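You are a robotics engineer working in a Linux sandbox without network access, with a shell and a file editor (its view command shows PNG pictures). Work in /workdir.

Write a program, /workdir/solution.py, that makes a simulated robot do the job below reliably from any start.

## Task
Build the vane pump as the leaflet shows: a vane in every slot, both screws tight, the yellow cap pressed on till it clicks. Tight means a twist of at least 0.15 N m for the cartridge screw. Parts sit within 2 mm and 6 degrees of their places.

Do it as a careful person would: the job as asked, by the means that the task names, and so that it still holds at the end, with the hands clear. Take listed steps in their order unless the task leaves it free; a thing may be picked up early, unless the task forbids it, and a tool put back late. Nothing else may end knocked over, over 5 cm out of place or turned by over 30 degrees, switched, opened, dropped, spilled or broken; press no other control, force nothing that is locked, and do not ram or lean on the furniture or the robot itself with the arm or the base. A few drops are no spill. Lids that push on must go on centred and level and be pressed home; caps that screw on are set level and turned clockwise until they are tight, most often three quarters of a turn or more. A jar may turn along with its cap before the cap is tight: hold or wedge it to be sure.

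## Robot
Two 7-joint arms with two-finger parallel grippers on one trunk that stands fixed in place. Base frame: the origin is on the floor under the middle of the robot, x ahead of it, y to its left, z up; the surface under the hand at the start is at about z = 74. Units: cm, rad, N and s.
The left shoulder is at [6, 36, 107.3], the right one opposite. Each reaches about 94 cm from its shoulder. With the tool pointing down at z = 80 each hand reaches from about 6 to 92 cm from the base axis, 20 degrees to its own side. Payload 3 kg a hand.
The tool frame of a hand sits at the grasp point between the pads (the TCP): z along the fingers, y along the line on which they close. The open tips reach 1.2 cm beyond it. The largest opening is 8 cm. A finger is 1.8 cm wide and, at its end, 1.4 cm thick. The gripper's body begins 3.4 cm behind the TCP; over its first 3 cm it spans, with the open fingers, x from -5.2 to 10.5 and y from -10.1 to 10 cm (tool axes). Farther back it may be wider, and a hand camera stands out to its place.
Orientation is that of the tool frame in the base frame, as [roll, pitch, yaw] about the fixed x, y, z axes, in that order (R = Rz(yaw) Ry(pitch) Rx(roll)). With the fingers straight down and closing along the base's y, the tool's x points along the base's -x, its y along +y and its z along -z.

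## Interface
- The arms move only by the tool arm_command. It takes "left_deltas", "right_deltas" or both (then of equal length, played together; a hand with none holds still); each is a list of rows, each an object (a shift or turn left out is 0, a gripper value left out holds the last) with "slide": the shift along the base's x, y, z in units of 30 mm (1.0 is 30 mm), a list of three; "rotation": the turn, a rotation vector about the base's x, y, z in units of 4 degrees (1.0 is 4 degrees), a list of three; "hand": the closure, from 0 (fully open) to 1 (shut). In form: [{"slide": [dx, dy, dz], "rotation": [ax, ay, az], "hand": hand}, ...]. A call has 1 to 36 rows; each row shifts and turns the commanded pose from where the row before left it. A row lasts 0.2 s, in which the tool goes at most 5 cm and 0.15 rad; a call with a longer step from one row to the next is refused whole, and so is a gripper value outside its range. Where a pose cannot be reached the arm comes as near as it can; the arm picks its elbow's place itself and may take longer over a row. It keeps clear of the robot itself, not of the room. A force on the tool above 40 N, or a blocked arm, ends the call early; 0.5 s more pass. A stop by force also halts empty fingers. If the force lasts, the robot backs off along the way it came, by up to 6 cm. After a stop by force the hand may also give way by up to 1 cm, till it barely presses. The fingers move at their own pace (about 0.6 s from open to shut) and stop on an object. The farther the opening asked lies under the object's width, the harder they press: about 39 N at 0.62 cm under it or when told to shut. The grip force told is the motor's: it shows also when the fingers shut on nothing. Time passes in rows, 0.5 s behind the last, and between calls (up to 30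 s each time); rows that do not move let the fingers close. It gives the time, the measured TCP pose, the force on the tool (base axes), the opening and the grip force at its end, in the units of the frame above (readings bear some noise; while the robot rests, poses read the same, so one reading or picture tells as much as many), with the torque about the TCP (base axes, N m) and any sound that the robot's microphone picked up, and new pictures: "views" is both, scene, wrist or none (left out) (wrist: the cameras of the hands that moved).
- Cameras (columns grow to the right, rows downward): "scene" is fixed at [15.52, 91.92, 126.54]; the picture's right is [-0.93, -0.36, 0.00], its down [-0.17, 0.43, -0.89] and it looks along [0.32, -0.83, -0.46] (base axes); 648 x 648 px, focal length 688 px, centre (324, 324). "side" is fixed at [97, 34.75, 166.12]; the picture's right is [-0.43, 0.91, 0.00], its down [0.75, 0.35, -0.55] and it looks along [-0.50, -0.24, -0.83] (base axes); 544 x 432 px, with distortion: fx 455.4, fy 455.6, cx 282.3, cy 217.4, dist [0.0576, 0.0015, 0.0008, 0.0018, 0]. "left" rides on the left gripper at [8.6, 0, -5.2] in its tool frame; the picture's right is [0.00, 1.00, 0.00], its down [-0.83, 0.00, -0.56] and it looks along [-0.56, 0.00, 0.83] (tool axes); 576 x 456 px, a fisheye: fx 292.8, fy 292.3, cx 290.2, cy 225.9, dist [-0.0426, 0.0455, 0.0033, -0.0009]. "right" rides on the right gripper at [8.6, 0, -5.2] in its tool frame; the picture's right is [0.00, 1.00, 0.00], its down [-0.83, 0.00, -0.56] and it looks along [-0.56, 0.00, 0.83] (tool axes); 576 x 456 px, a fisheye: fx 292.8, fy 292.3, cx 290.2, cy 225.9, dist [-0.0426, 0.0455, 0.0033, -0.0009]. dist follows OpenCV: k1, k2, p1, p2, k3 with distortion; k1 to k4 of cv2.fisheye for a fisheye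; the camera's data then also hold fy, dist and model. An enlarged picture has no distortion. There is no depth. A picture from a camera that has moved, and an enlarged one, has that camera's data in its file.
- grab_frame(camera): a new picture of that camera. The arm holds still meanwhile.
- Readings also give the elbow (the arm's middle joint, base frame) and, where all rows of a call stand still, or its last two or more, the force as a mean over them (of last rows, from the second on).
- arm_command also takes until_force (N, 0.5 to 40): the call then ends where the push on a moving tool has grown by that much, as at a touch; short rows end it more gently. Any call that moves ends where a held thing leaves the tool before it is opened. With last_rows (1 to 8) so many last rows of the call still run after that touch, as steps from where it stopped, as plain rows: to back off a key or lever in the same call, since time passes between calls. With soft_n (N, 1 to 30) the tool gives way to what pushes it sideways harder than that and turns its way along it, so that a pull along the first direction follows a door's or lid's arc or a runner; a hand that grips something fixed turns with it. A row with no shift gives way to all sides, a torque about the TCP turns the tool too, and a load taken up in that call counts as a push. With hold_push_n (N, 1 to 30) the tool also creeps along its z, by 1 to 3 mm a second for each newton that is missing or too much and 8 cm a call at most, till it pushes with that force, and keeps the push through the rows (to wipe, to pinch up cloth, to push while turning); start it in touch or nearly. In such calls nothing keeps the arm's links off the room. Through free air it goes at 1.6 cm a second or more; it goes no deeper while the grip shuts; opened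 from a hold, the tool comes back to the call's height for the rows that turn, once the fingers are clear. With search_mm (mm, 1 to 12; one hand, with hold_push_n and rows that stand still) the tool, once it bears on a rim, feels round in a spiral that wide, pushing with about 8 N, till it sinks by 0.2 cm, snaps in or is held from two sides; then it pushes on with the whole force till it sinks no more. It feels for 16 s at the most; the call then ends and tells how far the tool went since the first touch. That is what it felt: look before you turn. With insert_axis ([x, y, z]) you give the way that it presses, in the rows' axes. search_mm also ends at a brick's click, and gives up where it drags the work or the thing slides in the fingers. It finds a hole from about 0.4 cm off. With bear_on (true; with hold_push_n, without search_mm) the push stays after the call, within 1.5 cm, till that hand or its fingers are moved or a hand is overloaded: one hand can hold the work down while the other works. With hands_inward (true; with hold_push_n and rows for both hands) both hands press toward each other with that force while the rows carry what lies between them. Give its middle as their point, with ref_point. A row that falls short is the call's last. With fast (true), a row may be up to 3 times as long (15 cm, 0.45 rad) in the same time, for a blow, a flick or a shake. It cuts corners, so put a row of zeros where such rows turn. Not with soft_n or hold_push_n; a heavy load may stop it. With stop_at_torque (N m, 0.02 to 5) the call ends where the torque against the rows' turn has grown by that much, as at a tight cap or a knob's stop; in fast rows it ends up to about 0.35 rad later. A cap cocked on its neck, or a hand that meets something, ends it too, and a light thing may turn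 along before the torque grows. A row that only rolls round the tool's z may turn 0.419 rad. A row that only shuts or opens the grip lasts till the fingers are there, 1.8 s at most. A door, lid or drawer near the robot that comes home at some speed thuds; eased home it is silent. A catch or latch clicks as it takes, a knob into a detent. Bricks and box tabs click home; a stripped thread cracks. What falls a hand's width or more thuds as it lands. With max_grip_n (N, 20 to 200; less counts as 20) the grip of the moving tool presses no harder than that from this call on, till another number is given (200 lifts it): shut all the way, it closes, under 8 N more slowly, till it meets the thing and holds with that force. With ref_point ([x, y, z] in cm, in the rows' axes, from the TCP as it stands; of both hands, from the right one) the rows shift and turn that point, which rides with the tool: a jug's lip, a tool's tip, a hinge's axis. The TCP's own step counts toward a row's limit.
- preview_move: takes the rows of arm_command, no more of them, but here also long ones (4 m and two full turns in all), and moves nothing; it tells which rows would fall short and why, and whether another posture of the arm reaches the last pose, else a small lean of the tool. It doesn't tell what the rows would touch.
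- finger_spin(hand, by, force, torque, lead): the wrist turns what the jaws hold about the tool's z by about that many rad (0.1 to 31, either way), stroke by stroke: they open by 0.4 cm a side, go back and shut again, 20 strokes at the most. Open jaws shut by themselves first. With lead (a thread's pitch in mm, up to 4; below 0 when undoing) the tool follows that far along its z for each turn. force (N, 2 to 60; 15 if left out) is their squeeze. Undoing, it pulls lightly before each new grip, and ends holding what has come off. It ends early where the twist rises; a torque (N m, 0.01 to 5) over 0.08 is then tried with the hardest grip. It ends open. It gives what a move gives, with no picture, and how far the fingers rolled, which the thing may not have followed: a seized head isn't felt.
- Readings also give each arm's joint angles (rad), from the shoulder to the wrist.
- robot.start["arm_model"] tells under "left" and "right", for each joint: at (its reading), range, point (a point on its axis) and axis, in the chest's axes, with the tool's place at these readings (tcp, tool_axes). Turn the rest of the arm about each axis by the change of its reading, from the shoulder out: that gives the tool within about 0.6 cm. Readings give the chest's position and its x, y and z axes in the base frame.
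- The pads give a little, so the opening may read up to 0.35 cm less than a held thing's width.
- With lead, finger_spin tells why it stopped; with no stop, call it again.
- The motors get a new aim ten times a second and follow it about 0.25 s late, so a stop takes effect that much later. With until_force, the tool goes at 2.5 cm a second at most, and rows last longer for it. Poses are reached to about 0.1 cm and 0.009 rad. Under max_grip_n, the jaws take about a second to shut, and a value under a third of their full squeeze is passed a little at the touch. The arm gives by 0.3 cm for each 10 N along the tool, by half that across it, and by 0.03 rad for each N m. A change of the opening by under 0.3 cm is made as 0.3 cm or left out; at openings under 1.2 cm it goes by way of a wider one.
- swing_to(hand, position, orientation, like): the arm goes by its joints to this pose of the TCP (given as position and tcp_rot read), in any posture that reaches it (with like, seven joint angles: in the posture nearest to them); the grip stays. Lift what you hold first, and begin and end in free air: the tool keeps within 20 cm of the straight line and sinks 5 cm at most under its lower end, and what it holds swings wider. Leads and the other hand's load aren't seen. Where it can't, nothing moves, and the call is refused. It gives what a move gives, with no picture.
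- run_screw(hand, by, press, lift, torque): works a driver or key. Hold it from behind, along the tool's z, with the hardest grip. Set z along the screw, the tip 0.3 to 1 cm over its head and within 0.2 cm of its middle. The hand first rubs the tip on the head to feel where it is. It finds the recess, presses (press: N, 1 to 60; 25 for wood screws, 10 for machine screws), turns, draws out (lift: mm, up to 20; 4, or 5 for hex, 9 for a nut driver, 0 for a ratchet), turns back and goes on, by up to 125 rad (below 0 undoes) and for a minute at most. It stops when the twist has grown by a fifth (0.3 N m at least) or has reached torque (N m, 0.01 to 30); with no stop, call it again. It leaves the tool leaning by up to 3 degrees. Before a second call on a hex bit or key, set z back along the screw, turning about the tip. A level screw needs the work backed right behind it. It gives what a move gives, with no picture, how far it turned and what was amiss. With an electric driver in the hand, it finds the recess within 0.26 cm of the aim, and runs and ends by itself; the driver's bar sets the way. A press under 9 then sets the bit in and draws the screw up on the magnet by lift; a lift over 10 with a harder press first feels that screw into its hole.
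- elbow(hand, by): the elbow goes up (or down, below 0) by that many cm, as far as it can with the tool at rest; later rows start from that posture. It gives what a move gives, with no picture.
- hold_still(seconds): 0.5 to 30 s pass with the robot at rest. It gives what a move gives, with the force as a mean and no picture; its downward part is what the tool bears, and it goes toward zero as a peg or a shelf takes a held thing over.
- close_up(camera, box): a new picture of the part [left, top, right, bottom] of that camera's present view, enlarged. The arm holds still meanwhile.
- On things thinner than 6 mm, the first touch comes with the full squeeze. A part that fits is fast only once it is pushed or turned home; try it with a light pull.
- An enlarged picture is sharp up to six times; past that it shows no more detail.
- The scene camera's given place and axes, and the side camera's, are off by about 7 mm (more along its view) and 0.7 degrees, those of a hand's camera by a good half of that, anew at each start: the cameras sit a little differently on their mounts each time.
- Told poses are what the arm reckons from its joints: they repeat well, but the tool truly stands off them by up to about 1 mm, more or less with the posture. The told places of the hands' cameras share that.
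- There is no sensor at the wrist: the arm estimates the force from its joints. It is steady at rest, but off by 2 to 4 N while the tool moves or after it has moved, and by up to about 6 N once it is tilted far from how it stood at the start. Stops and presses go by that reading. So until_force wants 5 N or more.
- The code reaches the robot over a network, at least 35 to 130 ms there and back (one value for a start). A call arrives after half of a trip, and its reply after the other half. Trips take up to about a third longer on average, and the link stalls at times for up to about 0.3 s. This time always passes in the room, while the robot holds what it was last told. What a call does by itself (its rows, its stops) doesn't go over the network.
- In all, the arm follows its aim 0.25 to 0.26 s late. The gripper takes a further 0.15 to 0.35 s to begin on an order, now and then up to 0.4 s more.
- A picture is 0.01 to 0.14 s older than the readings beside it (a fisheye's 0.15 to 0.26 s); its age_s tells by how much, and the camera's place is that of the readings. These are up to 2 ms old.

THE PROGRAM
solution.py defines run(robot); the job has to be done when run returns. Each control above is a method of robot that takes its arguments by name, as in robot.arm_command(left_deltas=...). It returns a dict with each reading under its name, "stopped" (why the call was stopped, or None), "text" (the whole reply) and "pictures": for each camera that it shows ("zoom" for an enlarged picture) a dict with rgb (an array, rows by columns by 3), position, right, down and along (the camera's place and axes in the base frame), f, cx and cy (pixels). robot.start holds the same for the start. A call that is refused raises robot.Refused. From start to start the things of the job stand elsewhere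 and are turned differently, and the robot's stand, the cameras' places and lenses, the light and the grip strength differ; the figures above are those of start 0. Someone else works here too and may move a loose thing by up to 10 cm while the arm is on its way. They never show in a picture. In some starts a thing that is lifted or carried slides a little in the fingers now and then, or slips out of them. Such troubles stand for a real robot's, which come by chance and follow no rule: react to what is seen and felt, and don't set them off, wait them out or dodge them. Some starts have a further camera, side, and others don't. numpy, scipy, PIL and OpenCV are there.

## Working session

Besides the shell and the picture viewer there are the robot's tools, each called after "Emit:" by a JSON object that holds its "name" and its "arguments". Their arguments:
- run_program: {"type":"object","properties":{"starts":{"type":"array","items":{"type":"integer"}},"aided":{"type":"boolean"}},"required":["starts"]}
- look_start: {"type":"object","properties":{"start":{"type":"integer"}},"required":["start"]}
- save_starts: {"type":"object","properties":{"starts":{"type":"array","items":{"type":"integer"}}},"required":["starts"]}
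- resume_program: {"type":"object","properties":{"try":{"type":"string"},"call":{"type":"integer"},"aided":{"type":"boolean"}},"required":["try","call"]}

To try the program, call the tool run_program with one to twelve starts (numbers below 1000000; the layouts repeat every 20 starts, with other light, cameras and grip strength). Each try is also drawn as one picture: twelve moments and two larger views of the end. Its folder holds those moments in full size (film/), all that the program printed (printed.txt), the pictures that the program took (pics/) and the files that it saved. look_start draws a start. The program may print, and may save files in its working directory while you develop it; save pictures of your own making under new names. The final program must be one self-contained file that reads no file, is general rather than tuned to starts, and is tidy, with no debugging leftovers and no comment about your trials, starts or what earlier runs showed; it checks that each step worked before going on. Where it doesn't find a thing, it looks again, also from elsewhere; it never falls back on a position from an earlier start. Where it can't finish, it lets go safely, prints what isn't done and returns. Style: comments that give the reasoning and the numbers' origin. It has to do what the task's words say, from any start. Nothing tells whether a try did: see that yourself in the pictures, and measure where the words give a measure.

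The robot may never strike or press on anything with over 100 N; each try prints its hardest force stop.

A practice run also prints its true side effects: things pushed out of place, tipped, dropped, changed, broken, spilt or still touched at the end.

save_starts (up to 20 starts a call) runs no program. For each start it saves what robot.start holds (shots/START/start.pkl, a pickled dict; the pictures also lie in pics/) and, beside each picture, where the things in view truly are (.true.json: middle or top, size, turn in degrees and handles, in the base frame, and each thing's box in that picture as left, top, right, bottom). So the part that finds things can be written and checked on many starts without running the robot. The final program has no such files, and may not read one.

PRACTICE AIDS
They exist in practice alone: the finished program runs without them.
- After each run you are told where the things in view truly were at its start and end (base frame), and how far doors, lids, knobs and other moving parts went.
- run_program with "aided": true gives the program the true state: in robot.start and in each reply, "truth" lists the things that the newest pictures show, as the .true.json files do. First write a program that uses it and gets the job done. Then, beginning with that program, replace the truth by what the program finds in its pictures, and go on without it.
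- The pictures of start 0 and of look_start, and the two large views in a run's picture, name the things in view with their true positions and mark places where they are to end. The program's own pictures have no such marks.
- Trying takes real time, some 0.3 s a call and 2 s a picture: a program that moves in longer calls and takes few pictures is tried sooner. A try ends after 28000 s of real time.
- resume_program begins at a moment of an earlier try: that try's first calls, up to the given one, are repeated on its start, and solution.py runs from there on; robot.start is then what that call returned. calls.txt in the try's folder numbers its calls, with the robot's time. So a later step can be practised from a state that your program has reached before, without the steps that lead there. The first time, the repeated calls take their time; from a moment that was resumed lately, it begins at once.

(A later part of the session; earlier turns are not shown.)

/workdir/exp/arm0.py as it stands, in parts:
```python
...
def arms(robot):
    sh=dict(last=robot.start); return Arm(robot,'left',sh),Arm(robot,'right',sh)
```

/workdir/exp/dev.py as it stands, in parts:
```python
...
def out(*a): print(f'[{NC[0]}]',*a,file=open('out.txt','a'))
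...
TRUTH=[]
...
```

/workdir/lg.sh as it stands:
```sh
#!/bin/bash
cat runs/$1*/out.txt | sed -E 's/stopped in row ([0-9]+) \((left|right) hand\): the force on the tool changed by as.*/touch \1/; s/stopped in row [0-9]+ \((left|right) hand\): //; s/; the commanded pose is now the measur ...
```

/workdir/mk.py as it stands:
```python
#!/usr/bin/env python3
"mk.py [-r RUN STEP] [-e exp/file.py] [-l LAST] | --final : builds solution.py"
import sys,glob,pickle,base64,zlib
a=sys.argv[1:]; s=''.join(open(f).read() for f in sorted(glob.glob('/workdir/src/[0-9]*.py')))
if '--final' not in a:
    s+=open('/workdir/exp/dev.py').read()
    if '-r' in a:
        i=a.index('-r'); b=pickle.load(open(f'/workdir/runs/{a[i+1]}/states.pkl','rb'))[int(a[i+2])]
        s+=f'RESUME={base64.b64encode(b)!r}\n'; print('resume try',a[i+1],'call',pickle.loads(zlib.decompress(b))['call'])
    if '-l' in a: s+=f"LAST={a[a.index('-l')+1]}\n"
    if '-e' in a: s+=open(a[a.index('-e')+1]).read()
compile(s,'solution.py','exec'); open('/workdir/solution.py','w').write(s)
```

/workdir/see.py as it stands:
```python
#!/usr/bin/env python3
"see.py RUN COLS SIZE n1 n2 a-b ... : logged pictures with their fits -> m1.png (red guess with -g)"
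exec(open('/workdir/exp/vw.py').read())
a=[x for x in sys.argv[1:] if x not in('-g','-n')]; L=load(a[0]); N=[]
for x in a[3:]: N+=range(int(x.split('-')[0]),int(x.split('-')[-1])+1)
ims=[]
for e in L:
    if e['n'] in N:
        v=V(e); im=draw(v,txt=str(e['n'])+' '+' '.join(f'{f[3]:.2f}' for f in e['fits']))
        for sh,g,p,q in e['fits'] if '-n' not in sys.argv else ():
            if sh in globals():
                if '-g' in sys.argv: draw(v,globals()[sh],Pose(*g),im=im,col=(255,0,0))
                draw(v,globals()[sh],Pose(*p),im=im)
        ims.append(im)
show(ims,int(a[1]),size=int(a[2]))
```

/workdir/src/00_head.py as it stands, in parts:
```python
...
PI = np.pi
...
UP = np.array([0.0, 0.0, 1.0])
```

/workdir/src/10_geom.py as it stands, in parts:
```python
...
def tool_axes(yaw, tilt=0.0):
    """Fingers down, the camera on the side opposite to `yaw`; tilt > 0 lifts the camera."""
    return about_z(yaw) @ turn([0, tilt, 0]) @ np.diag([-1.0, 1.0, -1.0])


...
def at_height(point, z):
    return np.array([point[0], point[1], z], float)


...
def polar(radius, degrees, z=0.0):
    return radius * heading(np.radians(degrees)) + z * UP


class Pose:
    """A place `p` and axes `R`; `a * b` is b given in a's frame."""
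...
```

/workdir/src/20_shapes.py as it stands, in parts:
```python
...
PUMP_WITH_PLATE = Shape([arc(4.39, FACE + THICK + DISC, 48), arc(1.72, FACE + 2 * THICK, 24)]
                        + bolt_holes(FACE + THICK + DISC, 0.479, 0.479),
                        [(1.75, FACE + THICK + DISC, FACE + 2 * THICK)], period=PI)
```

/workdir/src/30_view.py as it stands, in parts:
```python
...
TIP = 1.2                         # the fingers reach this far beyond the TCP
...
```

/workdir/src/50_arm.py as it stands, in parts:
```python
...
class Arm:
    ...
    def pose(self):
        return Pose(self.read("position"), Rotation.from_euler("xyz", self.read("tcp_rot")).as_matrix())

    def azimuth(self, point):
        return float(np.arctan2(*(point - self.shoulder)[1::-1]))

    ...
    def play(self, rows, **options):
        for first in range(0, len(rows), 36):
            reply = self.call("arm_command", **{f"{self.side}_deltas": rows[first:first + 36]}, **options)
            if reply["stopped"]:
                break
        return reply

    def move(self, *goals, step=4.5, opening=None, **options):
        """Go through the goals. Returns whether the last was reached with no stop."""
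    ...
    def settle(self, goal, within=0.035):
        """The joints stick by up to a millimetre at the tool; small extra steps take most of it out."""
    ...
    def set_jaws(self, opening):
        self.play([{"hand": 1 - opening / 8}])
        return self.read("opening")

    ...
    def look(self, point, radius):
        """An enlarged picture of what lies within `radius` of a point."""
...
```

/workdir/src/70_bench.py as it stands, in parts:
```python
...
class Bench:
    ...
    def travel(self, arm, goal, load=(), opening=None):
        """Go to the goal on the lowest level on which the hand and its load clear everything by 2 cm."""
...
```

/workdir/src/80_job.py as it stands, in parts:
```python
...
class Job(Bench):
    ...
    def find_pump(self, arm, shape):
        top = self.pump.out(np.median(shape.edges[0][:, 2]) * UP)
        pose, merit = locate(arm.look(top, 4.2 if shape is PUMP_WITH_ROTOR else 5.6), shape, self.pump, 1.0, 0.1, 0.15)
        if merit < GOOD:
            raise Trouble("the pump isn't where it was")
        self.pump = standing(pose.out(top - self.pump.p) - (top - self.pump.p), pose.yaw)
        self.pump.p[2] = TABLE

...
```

Emit:
{"name": "resume_program", "arguments": {"try": "018_start3", "call": 473}}

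```text
start 3: the program ran to its end; ended at 762 s after 23 calls; force stops 0; side effects: none; picture: runs/019_start3/film.png
truly, at the start (base frame, cm): vane pump body middle [38.1, 1.6, 77.9], turned -20.0 degrees; locating pin middle [32.0, -18.4, 76.5], turned -90.0 degrees; locating pin middle [32.0, -22.8, 76.5], turned -90.0 degrees; cam ring middle [58.5, -33.7, 75.1], turned -153.0 degrees; slotted rotor middle [54.0, 15.0, 75.1], turned -4.0 degrees; vane middle [33.0, 17.6, 75.6], turned -90.0 degrees; vane middle [33.0, 21.8, 75.6], turned -90.0 degrees; vane middle [33.0, 26.0, 75.6], turned -90.0 degrees; vane middle [33.0, 30.2, 75.6], turned -90.0 degrees; vane middle [33.0, 34.4, 75.6], turned -90.0 degrees; vane middle [42.0, 17.6, 75.6], turned -90.0 degrees; vane middle [42.0, 21.8, 75.6], turned -90.0 degrees; vane middle [42.0, 26.0, 75.6], turned -90.0 degrees; vane middle [42.0, 30.2, 75.6], turned -90.0 degrees; vane middle [42.0, 34.4, 75.6], turned -90.0 degrees; pressure plate middle [56.1, -15.6, 75.1], turned -110.0 degrees
truly, at the end (base frame, cm): vane pump body middle [39.8, 4.0, 77.9], turned -29.0 degrees; locating pin middle [37.0, 1.9, 78.5], turned -131.0 degrees; cam ring middle [39.9, 4.0, 78.7], turned -29.0 degrees; slotted rotor middle [39.8, 4.0, 78.7], turned -30.0 degrees; pressure plate middle [39.9, 4.1, 80.9], turned -30.0 degrees; flanged bush middle [39.9, 4.1, 81.3], turned 32.0 degrees; cartridge screw middle [39.5, 0.5, 79.8], turned -15.0 degrees; cartridge screw middle [40.0, -23.9, 74.5], turned -12.0 degrees; yellow dust cap middle [58.7, 6.1, 74.6], turned -145.0 degrees; orange hex key middle [43.0, -34.0, 79.6], turned -90.0 degrees; leaflet middle [78.3, 7.0, 87.3], turned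 -95.0 degrees
```

```bash
cd /workdir; ./lg.sh 019 0 9999 600; ./see.py 019_start3 3 400 478-520
```

```text
[474] l n36 t=679.2 p=[ 25.3 50.54 110.93] e=[ 1.3 -5.46 -0.07] r=[ 22 -62 -400] F=[0.4, -0.5, -3.3] Tz=0.08 o=1.8 g=0.1
[475] l n3 t=680.4 p=[ 23.82 55.84 111. ] e=[-0.18 -0.16 0. ] r=[-1 -5 3] F=[0.1, -1.8, -1.0] Tz=0.08 o=1.8 g=0.0
[476] r n18 t=684.7 p=[38.27 -1.93 87.91] e=[-0.11 0.07 -0.09] r=[ 0 -4 -5] F=[0.9, -0.1, -0.8] Tz=0.0 o=2.09 g=0.0
[478] locate#478 PUMP_WITH_PLATE [38.18 1.72 73.94] y159.0 l0.2 d=[ 0.01 0.12 -0.06] q=0.91
[479] r n1 t=687.1 p=[38.29 -1.92 87.9 ] e=[-0.09 0.08 -0.1 ] r=[ 2 -3 4] F=[0.8, 0.6, -1.0] Tz=0.04 o=0.0 g=19.9
[480] r n1 t=687.9 p=[38.26 -1.76 84.42] e=[-0.11 0.14 -0.08] r=[ 2 -3 2] F=[-1.0, 1.4, 0.1] Tz=-0.13 o=0.0 g=19.5
[481] r n7 {uf6} t=689.5 p=[38.28 -1.86 83.39] e=[-0.09 0.04 0.89] r=[ 2 -3 4] F=[0.0, 0.3, -0.3] Tz=-0.12 o=0.0 g=19.6 STOP touch 6
[481] top 82.19
[482] r n1 t=690.3 p=[38.37 -1.88 84.15] e=[ 0. 0.02 -0.04] r=[ 6 6 -6] F=[2.0, 1.4, -1.3] Tz=0.01 o=0.0 g=19.4
[483] r n1 t=691.2 p=[38.36 -1.88 84.15] e=[-0.01 0.02 -0.04] r=[ 6 6 -6] F=[2.0, 1.3, -1.2] Tz=0.01 o=2.09 g=0.0
[484] r n3 {uf8} t=692.4 p=[38.39 -1.89 82.74] e=[ 0.02 0.01 -0.05] r=[ 6 6 -6] F=[3.0, 0.5, 0.0] Tz=0.03 o=2.09 g=0.0
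[485] r n1 t=693.1 p=[38.34 -1.87 82.82] e=[-0.03 0.03 0.03] r=[-4 -1 1] F=[3.5, 0.6, -1.0] Tz=-0.05 o=2.09 g=0.1
[486] r n1 t=693.9 p=[38.34 -1.88 82.81] e=[-0.03 0.02 0.02] r=[-4 -1 1] F=[3.2, 0.6, -1.3] Tz=-0.08 o=2.09 g=0.0
[489] r fing n0 {'hand': 'right', 'by': 0.5, 'lead': 1.25} t=700.4 p=[38.37 -1.86 82.81] e=[0. 0.04 0.02] r=[ -2 -1 -504] F=[3.2, 0.2, -2.1] Tz=-0.08 o=1.97 g=0.0 >>['fingers rolled: 0.506', 'strokes: 1']
[489] yaw -0.5040302120971027
[491] r fing n0 {'hand': 'right', 'by': 0.9, 'lead': 1.25} t=731.0 p=[38.17 -1.84 82.67] e=[-0.2 0.02 -0.14] r=[ -1 2 -873] F=[3.0, -6.8, -3.1] Tz=-0.02 o=5.89 g=0.0 >>['fingers rolled: 0.908', 'strokes: 3']
[491] yaw -1.3770310267965362
[493] r fing n0 {'hand': 'right', 'by': 0.9, 'lead': 1.25} t=760.0 p=[37.15 -1.41 82.73] e=[-1.02 0.43 0.06] r=[ 6 9 -631] F=[1.1, 0.7, -0.4] Tz=-0.13 o=0.0 g=13.8 STOP the grip shut on nothing >>['fingers rolled: 0.017', 'strokes: 1', 'stopped: the grip shut on nothing']
[493] yaw -2.0082784078191356
[495] r fing n0 {'hand': 'right', 'by': 3, 'lead': 1.25} t=762.1 p=[37.15 -1.41 82.73] e=[0. 0. 0.] r=[0 0 0] F=[1.2, 0.7, -0.5] Tz=-0.15 o=0.0 g=13.6 STOP the jaws are shut, and hold nothing >>['fingers rolled: 0.0', 'strokes: 0', 'stopped: the jaws are shut, and hold nothing']
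[495] yaw -2.0082784078191356
pictures 7 log 6
```

View /workdir/m1.png

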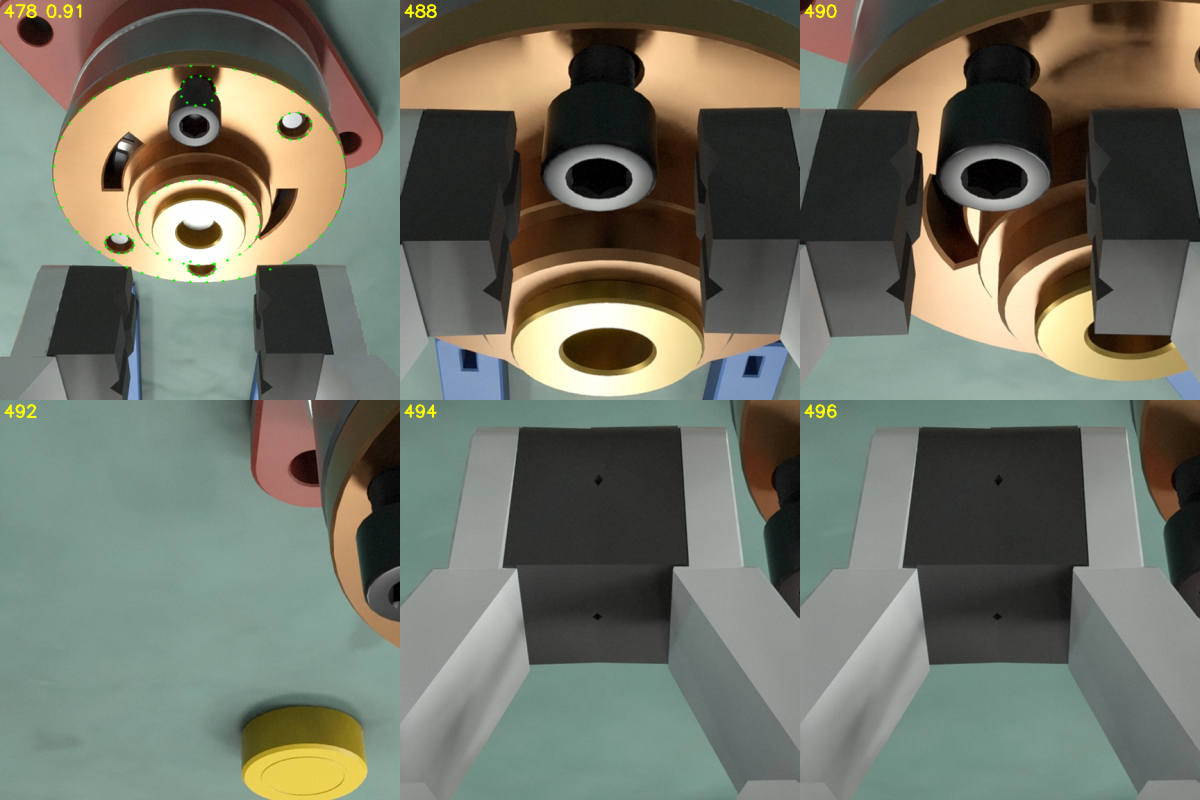

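```bash
cd /workdir && cat > exp/x1.py <<'E'
def EXPERIMENT(job):
    arm=job.arms[1]; a=114
    P=job.pump.out(polar(3.6,a,0)); rad=job.pump.yaw+np.radians(a)
    yaw=min((rad,rad+PI),key=lambda y:abs(arm.yaw(Pose(P+8*UP,tool_axes(y)))-arm.azimuth(P)))
    T=lambda z,d=0: Pose(at_height(P,z),tool_axes(yaw+d))
    job.travel(arm,T(88),opening=2.1); job.find_pump(arm,PUMP_WITH_PLATE); P=job.pump.out(polar(3.6,a,0))
    top=82.2; S=.5
    arm.move(T(top+2,S),opening=1.85); arm.move(T(top+.6,S),step=.5,until_force=8); arm.settle(T(top+.6,S))
    def tr():
        arm.look(at_height(P,top),2)
        out([(t['name'][:5],t['centre'],t['yaw']) for t in TRUTH if 'screw' in t['name'] or 'body' in t['name']])
    tr(); z=top+.6
    roll=lambda a,dz=0:{'rotation':[0,0,np.degrees(a)/4],'slide':[0,0,dz/3]}
    for k in range(10):
        arm.play(([{'hand':1}]+[roll(-2*S/3,-.02/3)]*3+[{},{'hand':1-1.85/8}]+[roll(2*S/3)]*3+[{}])*3); z-=.06
        if k in(0,4,9): tr()
    for k in range(20):
        arm.aim=T(z,S)
        arm.set_jaws(0)
        r=arm.play([roll(-2*S/5,-.004)]*5,stop_at_torque=.25); z-=.02*(z>82.0)
        arm.aim=arm.pose()
        arm.set_jaws(1.85); arm.move(T(z,S))
        if k>6 and k%2: tr()
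    arm.move(T(85)); arm.set_jaws(0); arm.move(T(83.6)); arm.move(T(82),step=.3,until_force=6); out('top',arm.pose().p[2]-TIP)
    arm.move(T(88)); tr()
E
./mk.py -r 018_start3 18 -e exp/x1.py
```

```text
resume try 018_start3 call 473
```

Emit:
{"name": "resume_program", "arguments": {"try": "018_start3", "call": 473, "aided": true}}

```text
start 3: the program ran to its end; ended at 929 s after 127 calls; force stops 1, the hardest at 40 N; side effects: none; picture: runs/020_start3/film.png
truly, at the start (base frame, cm): vane pump body middle [38.1, 1.6, 77.9], turned -20.0 degrees; locating pin middle [32.0, -18.4, 76.5], turned -90.0 degrees; locating pin middle [32.0, -22.8, 76.5], turned -90.0 degrees; cam ring middle [58.5, -33.7, 75.1], turned -153.0 degrees; slotted rotor middle [54.0, 15.0, 75.1], turned -4.0 degrees; vane middle [33.0, 17.6, 75.6], turned -90.0 degrees; vane middle [33.0, 21.8, 75.6], turned -90.0 degrees; vane middle [33.0, 26.0, 75.6], turned -90.0 degrees; vane middle [33.0, 30.2, 75.6], turned -90.0 degrees; vane middle [33.0, 34.4, 75.6], turned -90.0 degrees; vane middle [42.0, 17.6, 75.6], turned -90.0 degrees; vane middle [42.0, 21.8, 75.6], turned -90.0 degrees; vane middle [42.0, 26.0, 75.6], turned -90.0 degrees; vane middle [42.0, 30.2, 75.6], turned -90.0 degrees; vane middle [42.0, 34.4, 75.6], turned -90.0 degrees; pressure plate middle [56.1, -15.6, 75.1], turned -110.0 degrees
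truly, at the end (base frame, cm): vane pump body middle [38.1, 1.5, 77.9], turned -22.0 degrees; locating pin middle [35.6, -1.0, 78.4], turned -123.0 degrees; cam ring middle [38.2, 1.5, 78.7], turned -22.0 degrees; slotted rotor middle [38.2, 1.5, 78.7], turned -22.0 degrees; vane middle [40.0, 0.7, 78.7], turned -22.0 degrees; pressure plate middle [38.1, 1.5, 80.9], turned -21.0 degrees; flanged bush middle [38.1, 1.5, 81.3], turned 38.0 degrees; cartridge screw middle [38.3, -2.1, 79.0], turned -72.0 degrees; cartridge screw middle [40.0, -23.9, 74.5], turned -12.0 degrees; yellow dust cap middle [58.7, 6.1, 74.6], turned -145.0 degrees; orange hex key middle [43.0, -34.0, 79.6], turned -90.0 degrees; leaflet middle [78.3, 7.0, 87.3], turned -95.0 degrees
```

```bash
cd /workdir; ./lg.sh 020 0 9999 200 | grep -vE ' r n1 t|o=1.[78].* g=0.[01]$' ; ./lg.sh 020 | grep n30 | cut -c1-150
```

```text
[476] r n18 t=684.9 p=[38.29 -1.92 87.95] e=[-0.09 0.08 -0.05] r=[-2 -4 1] F=[1.9, 0.1, -0.9] Tz=-0.04 o=2.09 g=0.1
[478] locate#478 PUMP_WITH_PLATE [38.17 1.7 73.96] y159.1 l0.2 d=[-0. 0.11 -0.04] q=0.92
[483] [('vane ', [38.2, 1.6, 77.9], -20.0), ('cartr', [38.4, -2.0, 79.8], -58.0), ('cartr', [40.0, -23.9, 74.5], -12.0)]
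[486] [('vane ', [38.2, 1.6, 77.9], -21.0), ('cartr', [38.4, -2.0, 79.7], 130.0), ('cartr', [40.0, -23.9, 74.5], -12.0)]
[492] [('vane ', [38.2, 1.6, 77.9], -21.0), ('cartr', [38.4, -2.0, 79.5], 159.0), ('cartr', [40.0, -23.9, 74.5], -12.0)]
[499] [('vane ', [38.2, 1.5, 77.9], -21.0), ('cartr', [38.4, -2.0, 79.2], 3.0), ('cartr', [40.0, -23.9, 74.5], -12.0)]
[501] r n5 {'stop_at_torque': 0.25} t=788.7 p=[38.45 -1.93 81.86] e=[ 0.09 -0.01 -0.34] r=[ 1 -1 -1005] F=[5.9, -0.3, -1.5] Tz=-0.1 o=1.25 g=25.1
[505] r n5 {'stop_at_torque': 0.25} t=794.9 p=[38.42 -1.92 82.15] e=[ 0.06 -0. -0.03] r=[ -2 0 -1001] F=[6.9, 2.0, -0.8] Tz=-0.18 o=1.22 g=25.1
[509] r n5 {'stop_at_torque': 0.25} t=802.0 p=[38.43 -1.91 82.13] e=[ 0.07 0.01 -0.03] r=[ 3 2 -995] F=[7.6, 2.3, -0.7] Tz=-0.11 o=1.22 g=24.7
[513] r n5 {'stop_at_torque': 0.25} t=809.1 p=[38.38 -1.93 82.22] e=[ 0.02 -0.01 0.08] r=[ -4 -4 -1002] F=[9.0, 0.9, 0.2] Tz=-0.05 o=1.19 g=25.2
[517] r n5 {'stop_at_torque': 0.25} t=815.6 p=[38.37 -1.95 82.1 ] e=[ 0.01 -0.03 -0.02] r=[ 9 2 -991] F=[8.7, 1.1, -1.1] Tz=0.07 o=1.19 g=24.9
[521] r n5 {'stop_at_torque': 0.25} t=822.5 p=[38.33 -1.95 82.11] e=[-0.03 -0.03 0.01] r=[ -3 -2 -1008] F=[7.5, 2.3, -1.6] Tz=-0.13 o=1.19 g=25.2
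[523] r n8 t=826.6 p=[38.12 -1.94 82.11] e=[-0.24 -0.02 0.03] r=[-7 -2 5] F=[2.4, -1.1, -0.5] Tz=-0.17 o=1.91 g=0.0
[525] r n5 {'stop_at_torque': 0.25} t=829.3 p=[38.31 -1.94 82.16] e=[-0.05 -0.02 0.08] r=[ 2 2 -997] F=[6.5, 0.5, -1.5] Tz=0.04 o=1.07 g=24.9
[527] r n8 t=833.3 p=[38.17 -1.92 82.04] e=[-0.19 -0. -0.02] r=[-8 -3 1] F=[1.3, -0.5, -1.8] Tz=-0.01 o=1.88 g=0.8
[529] r n5 {'stop_at_torque': 0.25} t=836.0 p=[38.31 -1.94 82.01] e=[-0.05 -0.02 -0.05] r=[ -2 -2 -999] F=[4.8, 1.4, -0.4] Tz=-0.04 o=1.22 g=24.2
[533] [('vane ', [38.1, 1.4, 77.9], -22.0), ('cartr', [38.2, -2.1, 79.0], -68.0), ('cartr', [40.0, -23.9, 74.5], -12.0)]
[535] r n5 {'stop_at_torque': 0.25} t=843.3 p=[38.33 -1.96 81.96] e=[-0.03 -0.04 -0.08] r=[ -8 3 -1000] F=[4.1, -0.6, -2.0] Tz=0.0 o=1.22 g=24.8
[537] r n8 t=846.9 p=[38.3 -1.88 82.04] e=[-0.06 0.04 0.02] r=[2 1 3] F=[2.0, 0.0, -1.3] Tz=-0.12 o=1.83 g=0.2
[539] r n5 {'stop_at_torque': 0.25} t=849.6 p=[38.39 -1.87 82.06] e=[0.03 0.05 0.04] r=[ 6 2 -999] F=[5.1, -1.2, -1.3] Tz=0.17 o=1.22 g=25.2
[543] [('vane ', [38.1, 1.5, 77.9], -22.0), ('cartr', [38.3, -2.1, 79.0], -69.0), ('cartr', [40.0, -23.9, 74.5], -12.0)]
[545] r n5 {'stop_at_torque': 0.25} t=857.6 p=[38.38 -1.91 81.95] e=[ 0.02 0.01 -0.05] r=[ -2 -1 -1002] F=[4.3, -0.1, -1.3] Tz=0.12 o=1.22 g=25.2
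[549] r n5 {'stop_at_torque': 0.25} t=862.9 p=[38.19 -1.91 81.98] e=[-0.17 0.01 -0. ] r=[ -2 4 -62] F=[-0.8, -1.7, -1.5] Tz=0.01 o=1.25 g=24.9 STOP the torque grew by the amount asked
[553] [('vane ', [38.1, 1.5, 77.9], -21.0), ('cartr', [38.3, -2.1, 79.0], -70.0), ('cartr', [40.0, -23.9, 74.5], -12.0)]
[555] r n5 {'stop_at_torque': 0.25} t=869.3 p=[38.44 -1.91 81.93] e=[ 0.08 0.01 -0.05] r=[ 2 0 -1002] F=[1.3, 0.1, -1.4] Tz=0.02 o=1.22 g=24.8
[559] r n5 {'stop_at_torque': 0.25} t=875.5 p=[38.4 -1.94 82.05] e=[ 0.04 -0.02 0.07] r=[ 2 -2 -1000] F=[5.7, 1.7, -2.2] Tz=-0.05 o=1.19 g=24.9
[561] r n8 t=879.2 p=[38.27 -1.92 81.99] e=[-0.09 -0. 0.01] r=[-7 -2 3] F=[1.0, 0.6, -1.2] Tz=0.04 o=1.91 g=0.1
[563] [('vane ', [38.2, 1.5, 77.9], -21.0), ('cartr', [38.3, -2.1, 79.0], -71.0), ('cartr', [40.0, -23.9, 74.5], -12.0)]
[565] r n5 {'stop_at_torque': 0.25} t=883.0 p=[38.4 -1.99 81.95] e=[ 0.04 -0.07 -0.03] r=[ -5 1 -1002] F=[4.2, -0.6, -1.2] Tz=-0.03 o=1.22 g=24.8
[567] r n8 t=887.1 p=[38.23 -1.92 82.01] e=[-0.13 -0. 0.03] r=[0 0 5] F=[3.2, -1.2, -0.6] Tz=-0.17 o=1.83 g=0.2
[569] r n5 {'stop_at_torque': 0.25} t=889.3 p=[38.23 -1.82 82.06] e=[-0.13 0.1 0.08] r=[ -1 -2 -206] F=[2.4, -0.6, 1.4] Tz=0.17 o=1.22 g=25.0 STOP the torque grew by the amount asked
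[573] [('vane ', [38.2, 1.5, 77.9], -21.0), ('cartr', [38.3, -2.1, 79.0], -71.0), ('cartr', [40.0, -23.9, 74.5], -12.0)]
[575] r n5 {'stop_at_torque': 0.25} t=896.0 p=[38.43 -1.94 81.93] e=[ 0.07 -0.02 -0.05] r=[ 3 0 -1005] F=[4.7, -0.2, -1.1] Tz=-0.06 o=1.22 g=24.9
[579] r n5 {'stop_at_torque': 0.25} t=902.5 p=[38.4 -1.95 82.05] e=[ 0.04 -0.03 0.07] r=[ 5 -1 -1006] F=[3.8, 2.7, -2.1] Tz=-0.03 o=1.19 g=25.2
[583] [('vane ', [38.2, 1.5, 77.9], -21.0), ('cartr', [38.3, -2.1, 79.0], -71.0), ('cartr', [40.0, -23.9, 74.5], -12.0)]
[585] r n5 {'stop_at_torque': 0.25} t=910.8 p=[38.39 -1.98 81.99] e=[ 0.03 -0.06 0.01] r=[ -7 -1 -997] F=[6.0, -1.7, -1.0] Tz=-0.05 o=1.22 g=24.8
[589] r n5 {'stop_at_torque': 0.25} t=917.5 p=[38.38 -1.97 81.96] e=[ 0.02 -0.05 -0.02] r=[ 3 2 -1002] F=[5.3, -0.5, -3.4] Tz=-0.08 o=1.22 g=16.5 >>['stops so far: 1, the hardest at 40 N']
[591] r n8 t=920.8 p=[38.27 -1.88 81.98] e=[-0.09 0.04 -0. ] r=[-5 4 3] F=[2.2, -0.1, -0.3] Tz=0.0 o=1.83 g=0.2 >>['stops so far: 1, the hardest at 40 N']
[593] [('vane ', [38.1, 1.5, 77.9], -22.0), ('cartr', [38.3, -2.1, 79.0], -72.0), ('cartr', [40.0, -23.9, 74.5], -12.0)]
[594] r n4 t=923.3 p=[38.24 -1.88 84.92] e=[-0.12 0.04 -0.08] r=[0 2 2] F=[-0.1, 0.3, -0.8] Tz=0.01 o=1.83 g=0.0 >>['stops so far: 1, the hardest at 40 N']
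[597] r n6 {uf6} t=926.9 p=[38.18 -1.86 82.66] e=[-0.18 0.06 0.66] r=[0 2 4] F=[-0.6, 0.1, 0.9] Tz=0.0 o=0.0 g=19.0 STOP touch 6
[597] top 81.46
[598] r n2 t=927.8 p=[38.34 -1.98 88.03] e=[-0.02 -0.06 0.03] r=[2 1 4] F=[2.4, 0.5, -1.8] Tz=-0.17 o=0.0 g=18.5 >>['stops so far: 1, the hardest at 40 N']
[600] [('vane ', [38.1, 1.5, 77.9], -22.0), ('cartr', [38.3, -2.1, 79.0], -72.0), ('cartr', [40.0, -23.9, 74.5], -12.0)]
[484] r n30 t=699.4 p=[38.37 -1.89 82.6 ] e=[ 0.01 0.03 -0.2 ] r=[-1 -1 4] F=[0.7, 1.3, -0.3] Tz=-0.02 o=1.83 g=0.1
[487] r n30 t=709.9 p=[38.36 -1.93 82.57] e=[ 0. -0.01 -0.23] r=[-2 7 3] F=[0.8, 0.8, -1.9] Tz=-0.1 o=1.8 g=0.0
[488] r n30 t=718.6 p=[38.38 -1.9 82.47] e=[ 0.02 0.02 -0.33] r=[-1 1 3] F=[1.6, 0.0, -1.9] Tz=0.16 o=1.86 g=0.1
[489] r n30 t=728.0 p=[38.31 -1.91 82.41] e=[-0.05 0.01 -0.39] r=[-3 0 3] F=[1.6, -0.4, -2.0] Tz=-0.15 o=1.86 g=0.0
[490] r n30 t=736.9 p=[38.36 -1.95 82.33] e=[ 0. -0.03 -0.47] r=[0 4 2] F=[2.0, 1.5, -2.1] Tz=0.09 o=1.88 g=0.0
[493] r n30 t=747.2 p=[38.3 -1.92 82.19] e=[-0.06 -0. -0.61] r=[-5 1 0] F=[0.8, 0.2, -1.5] Tz=-0.19 o=1.88 g=0.0
[494] r n30 t=756.5 p=[38.32 -1.88 82.1 ] e=[-0.04 0.04 -0.7 ] r=[-5 1 1] F=[2.0, 1.0, -1.7] Tz=-0.12 o=1.8 g=0.1
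[495] r n30 t=765.7 p=[38.3 -1.88 82.06] e=[-0.06 0.04 -0.74] r=[-3 3 3] F=[1.3, 0.2, -1.8] Tz=-0.23 o=1.83 g=0.0
[496] r n30 t=775.2 p=[38.34 -1.99 81.91] e=[-0.02 -0.07 -0.89] r=[-1 1 5] F=[1.9, 1.0, 0.0] Tz=-0.11 o=1.83 g=0.0
[497] r n30 t=784.9 p=[38.33 -1.93 81.85] e=[-0.03 -0.01 -0.95] r=[ 1 -1 3] F=[0.7, 1.4, -0.7] Tz=-0.08 o=1.83 g=0.1
```

```bash
cd /workdir && ls && wc -l src/*.py && cat src/00_head.py src/10_geom.py src/20_shapes.py
```

```text
dev
exp
last.sh
lg.sh
m1.png
m2.png
m3.png
mk.py
mk.sh
mont.py
pics
runs
see.py
shots
solution.py
src
st.sh
start0
summ.py
   10 src/00_head.py
   79 src/10_geom.py
  136 src/20_shapes.py
  232 src/30_view.py
  168 src/40_survey.py
  138 src/50_arm.py
  101 src/60_parts.py
  153 src/70_bench.py
  238 src/80_job.py
 1255 total
from collections import namedtuple

import cv2
import numpy as np
from scipy.optimize import least_squares
from scipy.spatial.transform import Rotation

PI = np.pi
TABLE = 74.0                      # height of the bench top, from the task
UP = np.array([0.0, 0.0, 1.0])


# ---------------------------------------------------------------- geometry

def turn(vector):
    return Rotation.from_rotvec(vector).as_matrix()


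def turn_between(a, b):
    """The rotation vector (base axes) that takes orientation a to b."""
    return Rotation.from_matrix(b @ a.T).as_rotvec()


def about_z(angle):
    return turn([0, 0, angle])


def tool_axes(yaw, tilt=0.0):
    """Fingers down, the camera on the side opposite to `yaw`; tilt > 0 lifts the camera."""
    return about_z(yaw) @ turn([0, tilt, 0]) @ np.diag([-1.0, 1.0, -1.0])


def wrap(angle, period=2 * PI):
    return (angle + period / 2) % period - period / 2


def heading(angle):
    return np.array([np.cos(angle), np.sin(angle), 0.0])


def at_height(point, z):
    return np.array([point[0], point[1], z], float)


def apart(a, b):
    """Distance as seen from above."""
    return float(np.hypot(a[0] - b[0], a[1] - b[1]))


def polar(radius, degrees, z=0.0):
    return radius * heading(np.radians(degrees)) + z * UP


class Pose:
    """A place `p` and axes `R`; `a * b` is b given in a's frame."""

    def __init__(self, p=(0, 0, 0), R=np.eye(3)):
        self.p, self.R = np.array(p, float), R

    def __mul__(self, other):
        return Pose(self.out(other.p), self.R @ other.R)

    def inverse(self):
        return Pose(-self.p @ self.R, self.R.T)

    def out(self, points):
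        return np.asarray(points) @ self.R.T + self.p

    def into(self, points):
        return (np.asarray(points) - self.p) @ self.R

    def raised(self, height):
        return Pose(self.p + height * UP, self.R)

    @property
    def yaw(self):
        return float(np.arctan2(self.R[1, 0], self.R[0, 0]))

    @property
    def lean(self):
        return float(np.arccos(np.clip(self.R[2, 2], -1, 1)))


def standing(point, yaw=0.0):
    return Pose(point, about_z(yaw))


def block(x, y, z, counts):
    return np.stack(np.meshgrid(*(np.linspace(*ends, n) for ends, n in zip((x, y, z), counts))), -1).reshape(-1, 3)


# ---------------------------------------------------------------- the parts' shapes
# Sizes are in cm, measured on enlarged pictures of the parts. A part's frame has its origin in
# the middle of its foot, z up and x along the long axis of the pump's flange. An edge is a row
# of points, each with its direction. Rims are given where the top face meets the chamfer.

def arc(radius, z, count, centre=(0, 0), start=0.0, end=2 * PI):
    a = start + (np.arange(count) + 0.5) / count * (end - start)
    return np.stack([centre[0] + radius * np.cos(a), centre[1] + radius * np.sin(a), z + 0 * a,
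                     -np.sin(a), np.cos(a), 0 * a], axis=1)


def line(a, b, count):
    a, b = np.array(a, float), np.array(b, float)
    t = (np.arange(count)[:, None] + 0.8) / (count + 0.6)
    return np.hstack([a + t * (b - a), np.tile((b - a) / np.linalg.norm(b - a), (count, 1))])


def placed(edges, pose):
    return np.hstack([pose.out(edges[:, :3]), edges[:, 3:] @ pose.R.T])


class Shape:
    """What a camera sees of a part: fixed edges, and the outlines of its round pieces.

    rounds are cylinders (radius, z0, z1) about z; block is a box (hx, hy, z0, z1). Both hide
    what lies behind them. period is the turn about z after which the part looks the same.
    """

    def __init__(self, edges=(), rounds=(), block=None, outlined=False, period=0.0):
        self.edges, self.rounds, self.block = list(edges), rounds, block
        self.outlined, self.period = outlined, period

    def contains(self, points):
        r, z = np.hypot(points[..., 0], points[..., 1]), points[..., 2]
        inside = np.zeros(z.shape, bool)
        for radius, z0, z1 in self.rounds:
            inside |= (r < radius - 0.02) & (z > z0 + 0.02) & (z < z1 - 0.02)
        if self.block:
            hx, hy, z0, z1 = self.block
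            inside |= ((abs(points[..., 0]) < hx - 0.01) & (abs(points[..., 1]) < hy - 0.01)
                       & (z > z0) & (z < z1 - 0.01))
        return inside

    def seen(self, view, pose):
        """The edges that this view shows of the part at `pose`, in the part's frame."""
        eye = pose.into(view.camera().p)
        edges = list(self.edges)
        for radius, z0, z1 in self.rounds if self.outlined else ():
            side, away = np.arctan2(eye[1], eye[0]), np.hypot(eye[0], eye[1])
            if away > 1.5 * radius:
                for a in side + np.arccos(radius / away) * np.array([-1, 1]):
                    foot = radius * heading(a)
                    edges.append(line(foot + z0 * UP, foot + z1 * UP, int(2 + 5 * (z1 - z0))))
        edges = np.vstack(edges)
        rays = eye - edges[:, :3]
        rays /= np.linalg.norm(rays, axis=1, keepdims=True)
        track = edges[:, None, :3] + rays[:, None] * np.geomspace(0.1, 9, 40)[:, None]
        hidden = self.contains(track) | view.in_fingers(pose.out(track))
        return edges[~hidden.any(axis=1) & view.shows(pose.out(edges[:, :3]))]


BOLT_CIRCLE = 3.6
PIN_ANGLES, SCREW_ANGLES = (66, 246), (114, 294)      # the leaflet's pins go in the wider holes
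FACE = 3.6                                            # the body's top face over its foot
THICK = 2.2                                           # height of ring, rotor, vanes and plate
DISC = 0.78                                           # the plate's disc, round its hub
PIN_LONG, BUSH_TALL, CAP_TALL = 3.8, 2.0, 1.2
SHANK, HEAD = 4.0, 0.8                                # M8 x 40 socket screws


def bolt_holes(z, pin_radius, screw_radius):
    return [arc(radius, z, 12, polar(BOLT_CIRCLE, a))
            for radius, angles in ((pin_radius, PIN_ANGLES), (screw_radius, SCREW_ANGLES))
            for a in angles]


def ports(z, inner, outer, half, angles):
    edges = []
    for a in angles:
        edges += [arc(r, z, 5, (0, 0), *np.radians([a - half, a + half])) for r in (inner, outer)]
        edges += [line(polar(inner, b, z), polar(outer, b, z), 2) for b in (a - half, a + half)]
    return edges


def rotor_slots(z):
    one = np.vstack([line((1.345, y, z), (2.6, y, z), 4) for y in (-0.304, 0.304)]
                    + [line((1.345, -0.3, z), (1.345, 0.3, z), 2), arc(2.625, z, 4, (0, 0), 0.15, 0.48)])
    return [placed(one, standing((0, 0, 0), k * PI / 5)) for k in range(10)]


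def rotor_bore(z):
    return ([arc(0.92, z, 10, (0, 0), a - 0.8, a + 0.8) for a in (0, PI)]
            + [line((-0.55, y, z), (0.55, y, z), 10) for y in (-0.72, 0.72)])


def ring_top(z):
    oval = arc(1, z, 48) * [3.245, 2.868, 1, 3.245, 2.868, 1]
    return [arc(4.355, z, 48), oval] + bolt_holes(z, 0.503, 0.503)


def rectangle(hx, hy, z, counts):
    return ([line((-hx, y, z), (hx, y, z), counts[0]) for y in (-hy, hy)]
            + [line((x, -hy, z), (x, hy, z), counts[1]) for x in (-hx, hx)])


SHAFT = [(0.87, FACE, 5.7), (0.5, 5.7, 7.8)]          # with two flats up to 5.7, then round
SHAFT_TOP = arc(0.444, 7.8, 12)
BODY = Shape([arc(4.45, FACE, 48), SHAFT_TOP] + bolt_holes(FACE, 0.48, 0.42)
             + ports(FACE, 2.115, 2.6, 16.8, (45, 135, 225, 315)), SHAFT, period=PI)
RING = Shape(ring_top(THICK), period=PI)
ROTOR = Shape(rotor_slots(THICK) + rotor_bore(THICK), period=PI)
PLATE = Shape([arc(4.39, DISC, 48), arc(1.72, THICK, 24), arc(1.013, THICK, 20)]
              + bolt_holes(DISC, 0.479, 0.479), [(1.75, DISC, THICK)], period=PI)
BUSH = Shape([arc(1.27, BUSH_TALL, 32), arc(0.635, BUSH_TALL, 20), arc(0.87, 0, 24)],
             [(0.88, 0, BUSH_TALL - 0.25), (1.3, BUSH_TALL - 0.25, BUSH_TALL)], outlined=True)
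CAP = Shape([arc(2.13, CAP_TALL, 40), arc(2.2, 0, 40)], [(2.2, 0, CAP_TALL - 0.07)], outlined=True)
PIN = Shape([arc(0.28, PIN_LONG, 12), arc(0.4, PIN_LONG - 0.12, 12), arc(0.4, 0.12, 12), arc(0.28, 0, 12)],
            [(0.4, 0.12, PIN_LONG - 0.12)], outlined=True)
PIN_IN_HOLE = Shape([arc(0.28, PIN_LONG, 16), arc(0.4, PIN_LONG - 0.12, 16)],
                    [(0.4, 1.9, PIN_LONG - 0.12)], outlined=True)
VANE_TOP = rectangle(0.56, 0.15, THICK, (8, 6)) + rectangle(0.6, 0.2, THICK - 0.05, (8, 6))
VANE_IN_RACK = Shape(VANE_TOP, block=(0.6, 0.2, 0, THICK - 0.05), period=PI)
VANE = Shape(VANE_TOP + rectangle(0.6, 0.2, 0.05, (8, 8))
             + [line((x, y, 0), (x, y, THICK), 8) for x in (-0.57, 0.57) for y in (-0.2, 0.2)],
             block=(0.56, 0.2, 0.05, THICK - 0.05), period=PI)
SCREW = Shape([arc(0.62, SHANK + HEAD, 20), arc(0.65, SHANK, 20), arc(0.25, 0, 10)],
              [(0.38, 0.3, SHANK), (0.65, SHANK, SHANK + HEAD)], outlined=True, period=2 * PI)

# The pump as it looks from above at its stages, in the body's frame.
PUMP_WITH_RING = Shape(ring_top(FACE + THICK) + [SHAFT_TOP], SHAFT, period=PI)
PUMP_WITH_ROTOR = Shape(rotor_slots(FACE + THICK) + [SHAFT_TOP], SHAFT, period=PI)
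PUMP_WITH_PLATE = Shape([arc(4.39, FACE + THICK + DISC, 48), arc(1.72, FACE + 2 * THICK, 24)]
                        + bolt_holes(FACE + THICK + DISC, 0.479, 0.479),
                        [(1.75, FACE + THICK + DISC, FACE + 2 * THICK)], period=PI)
```

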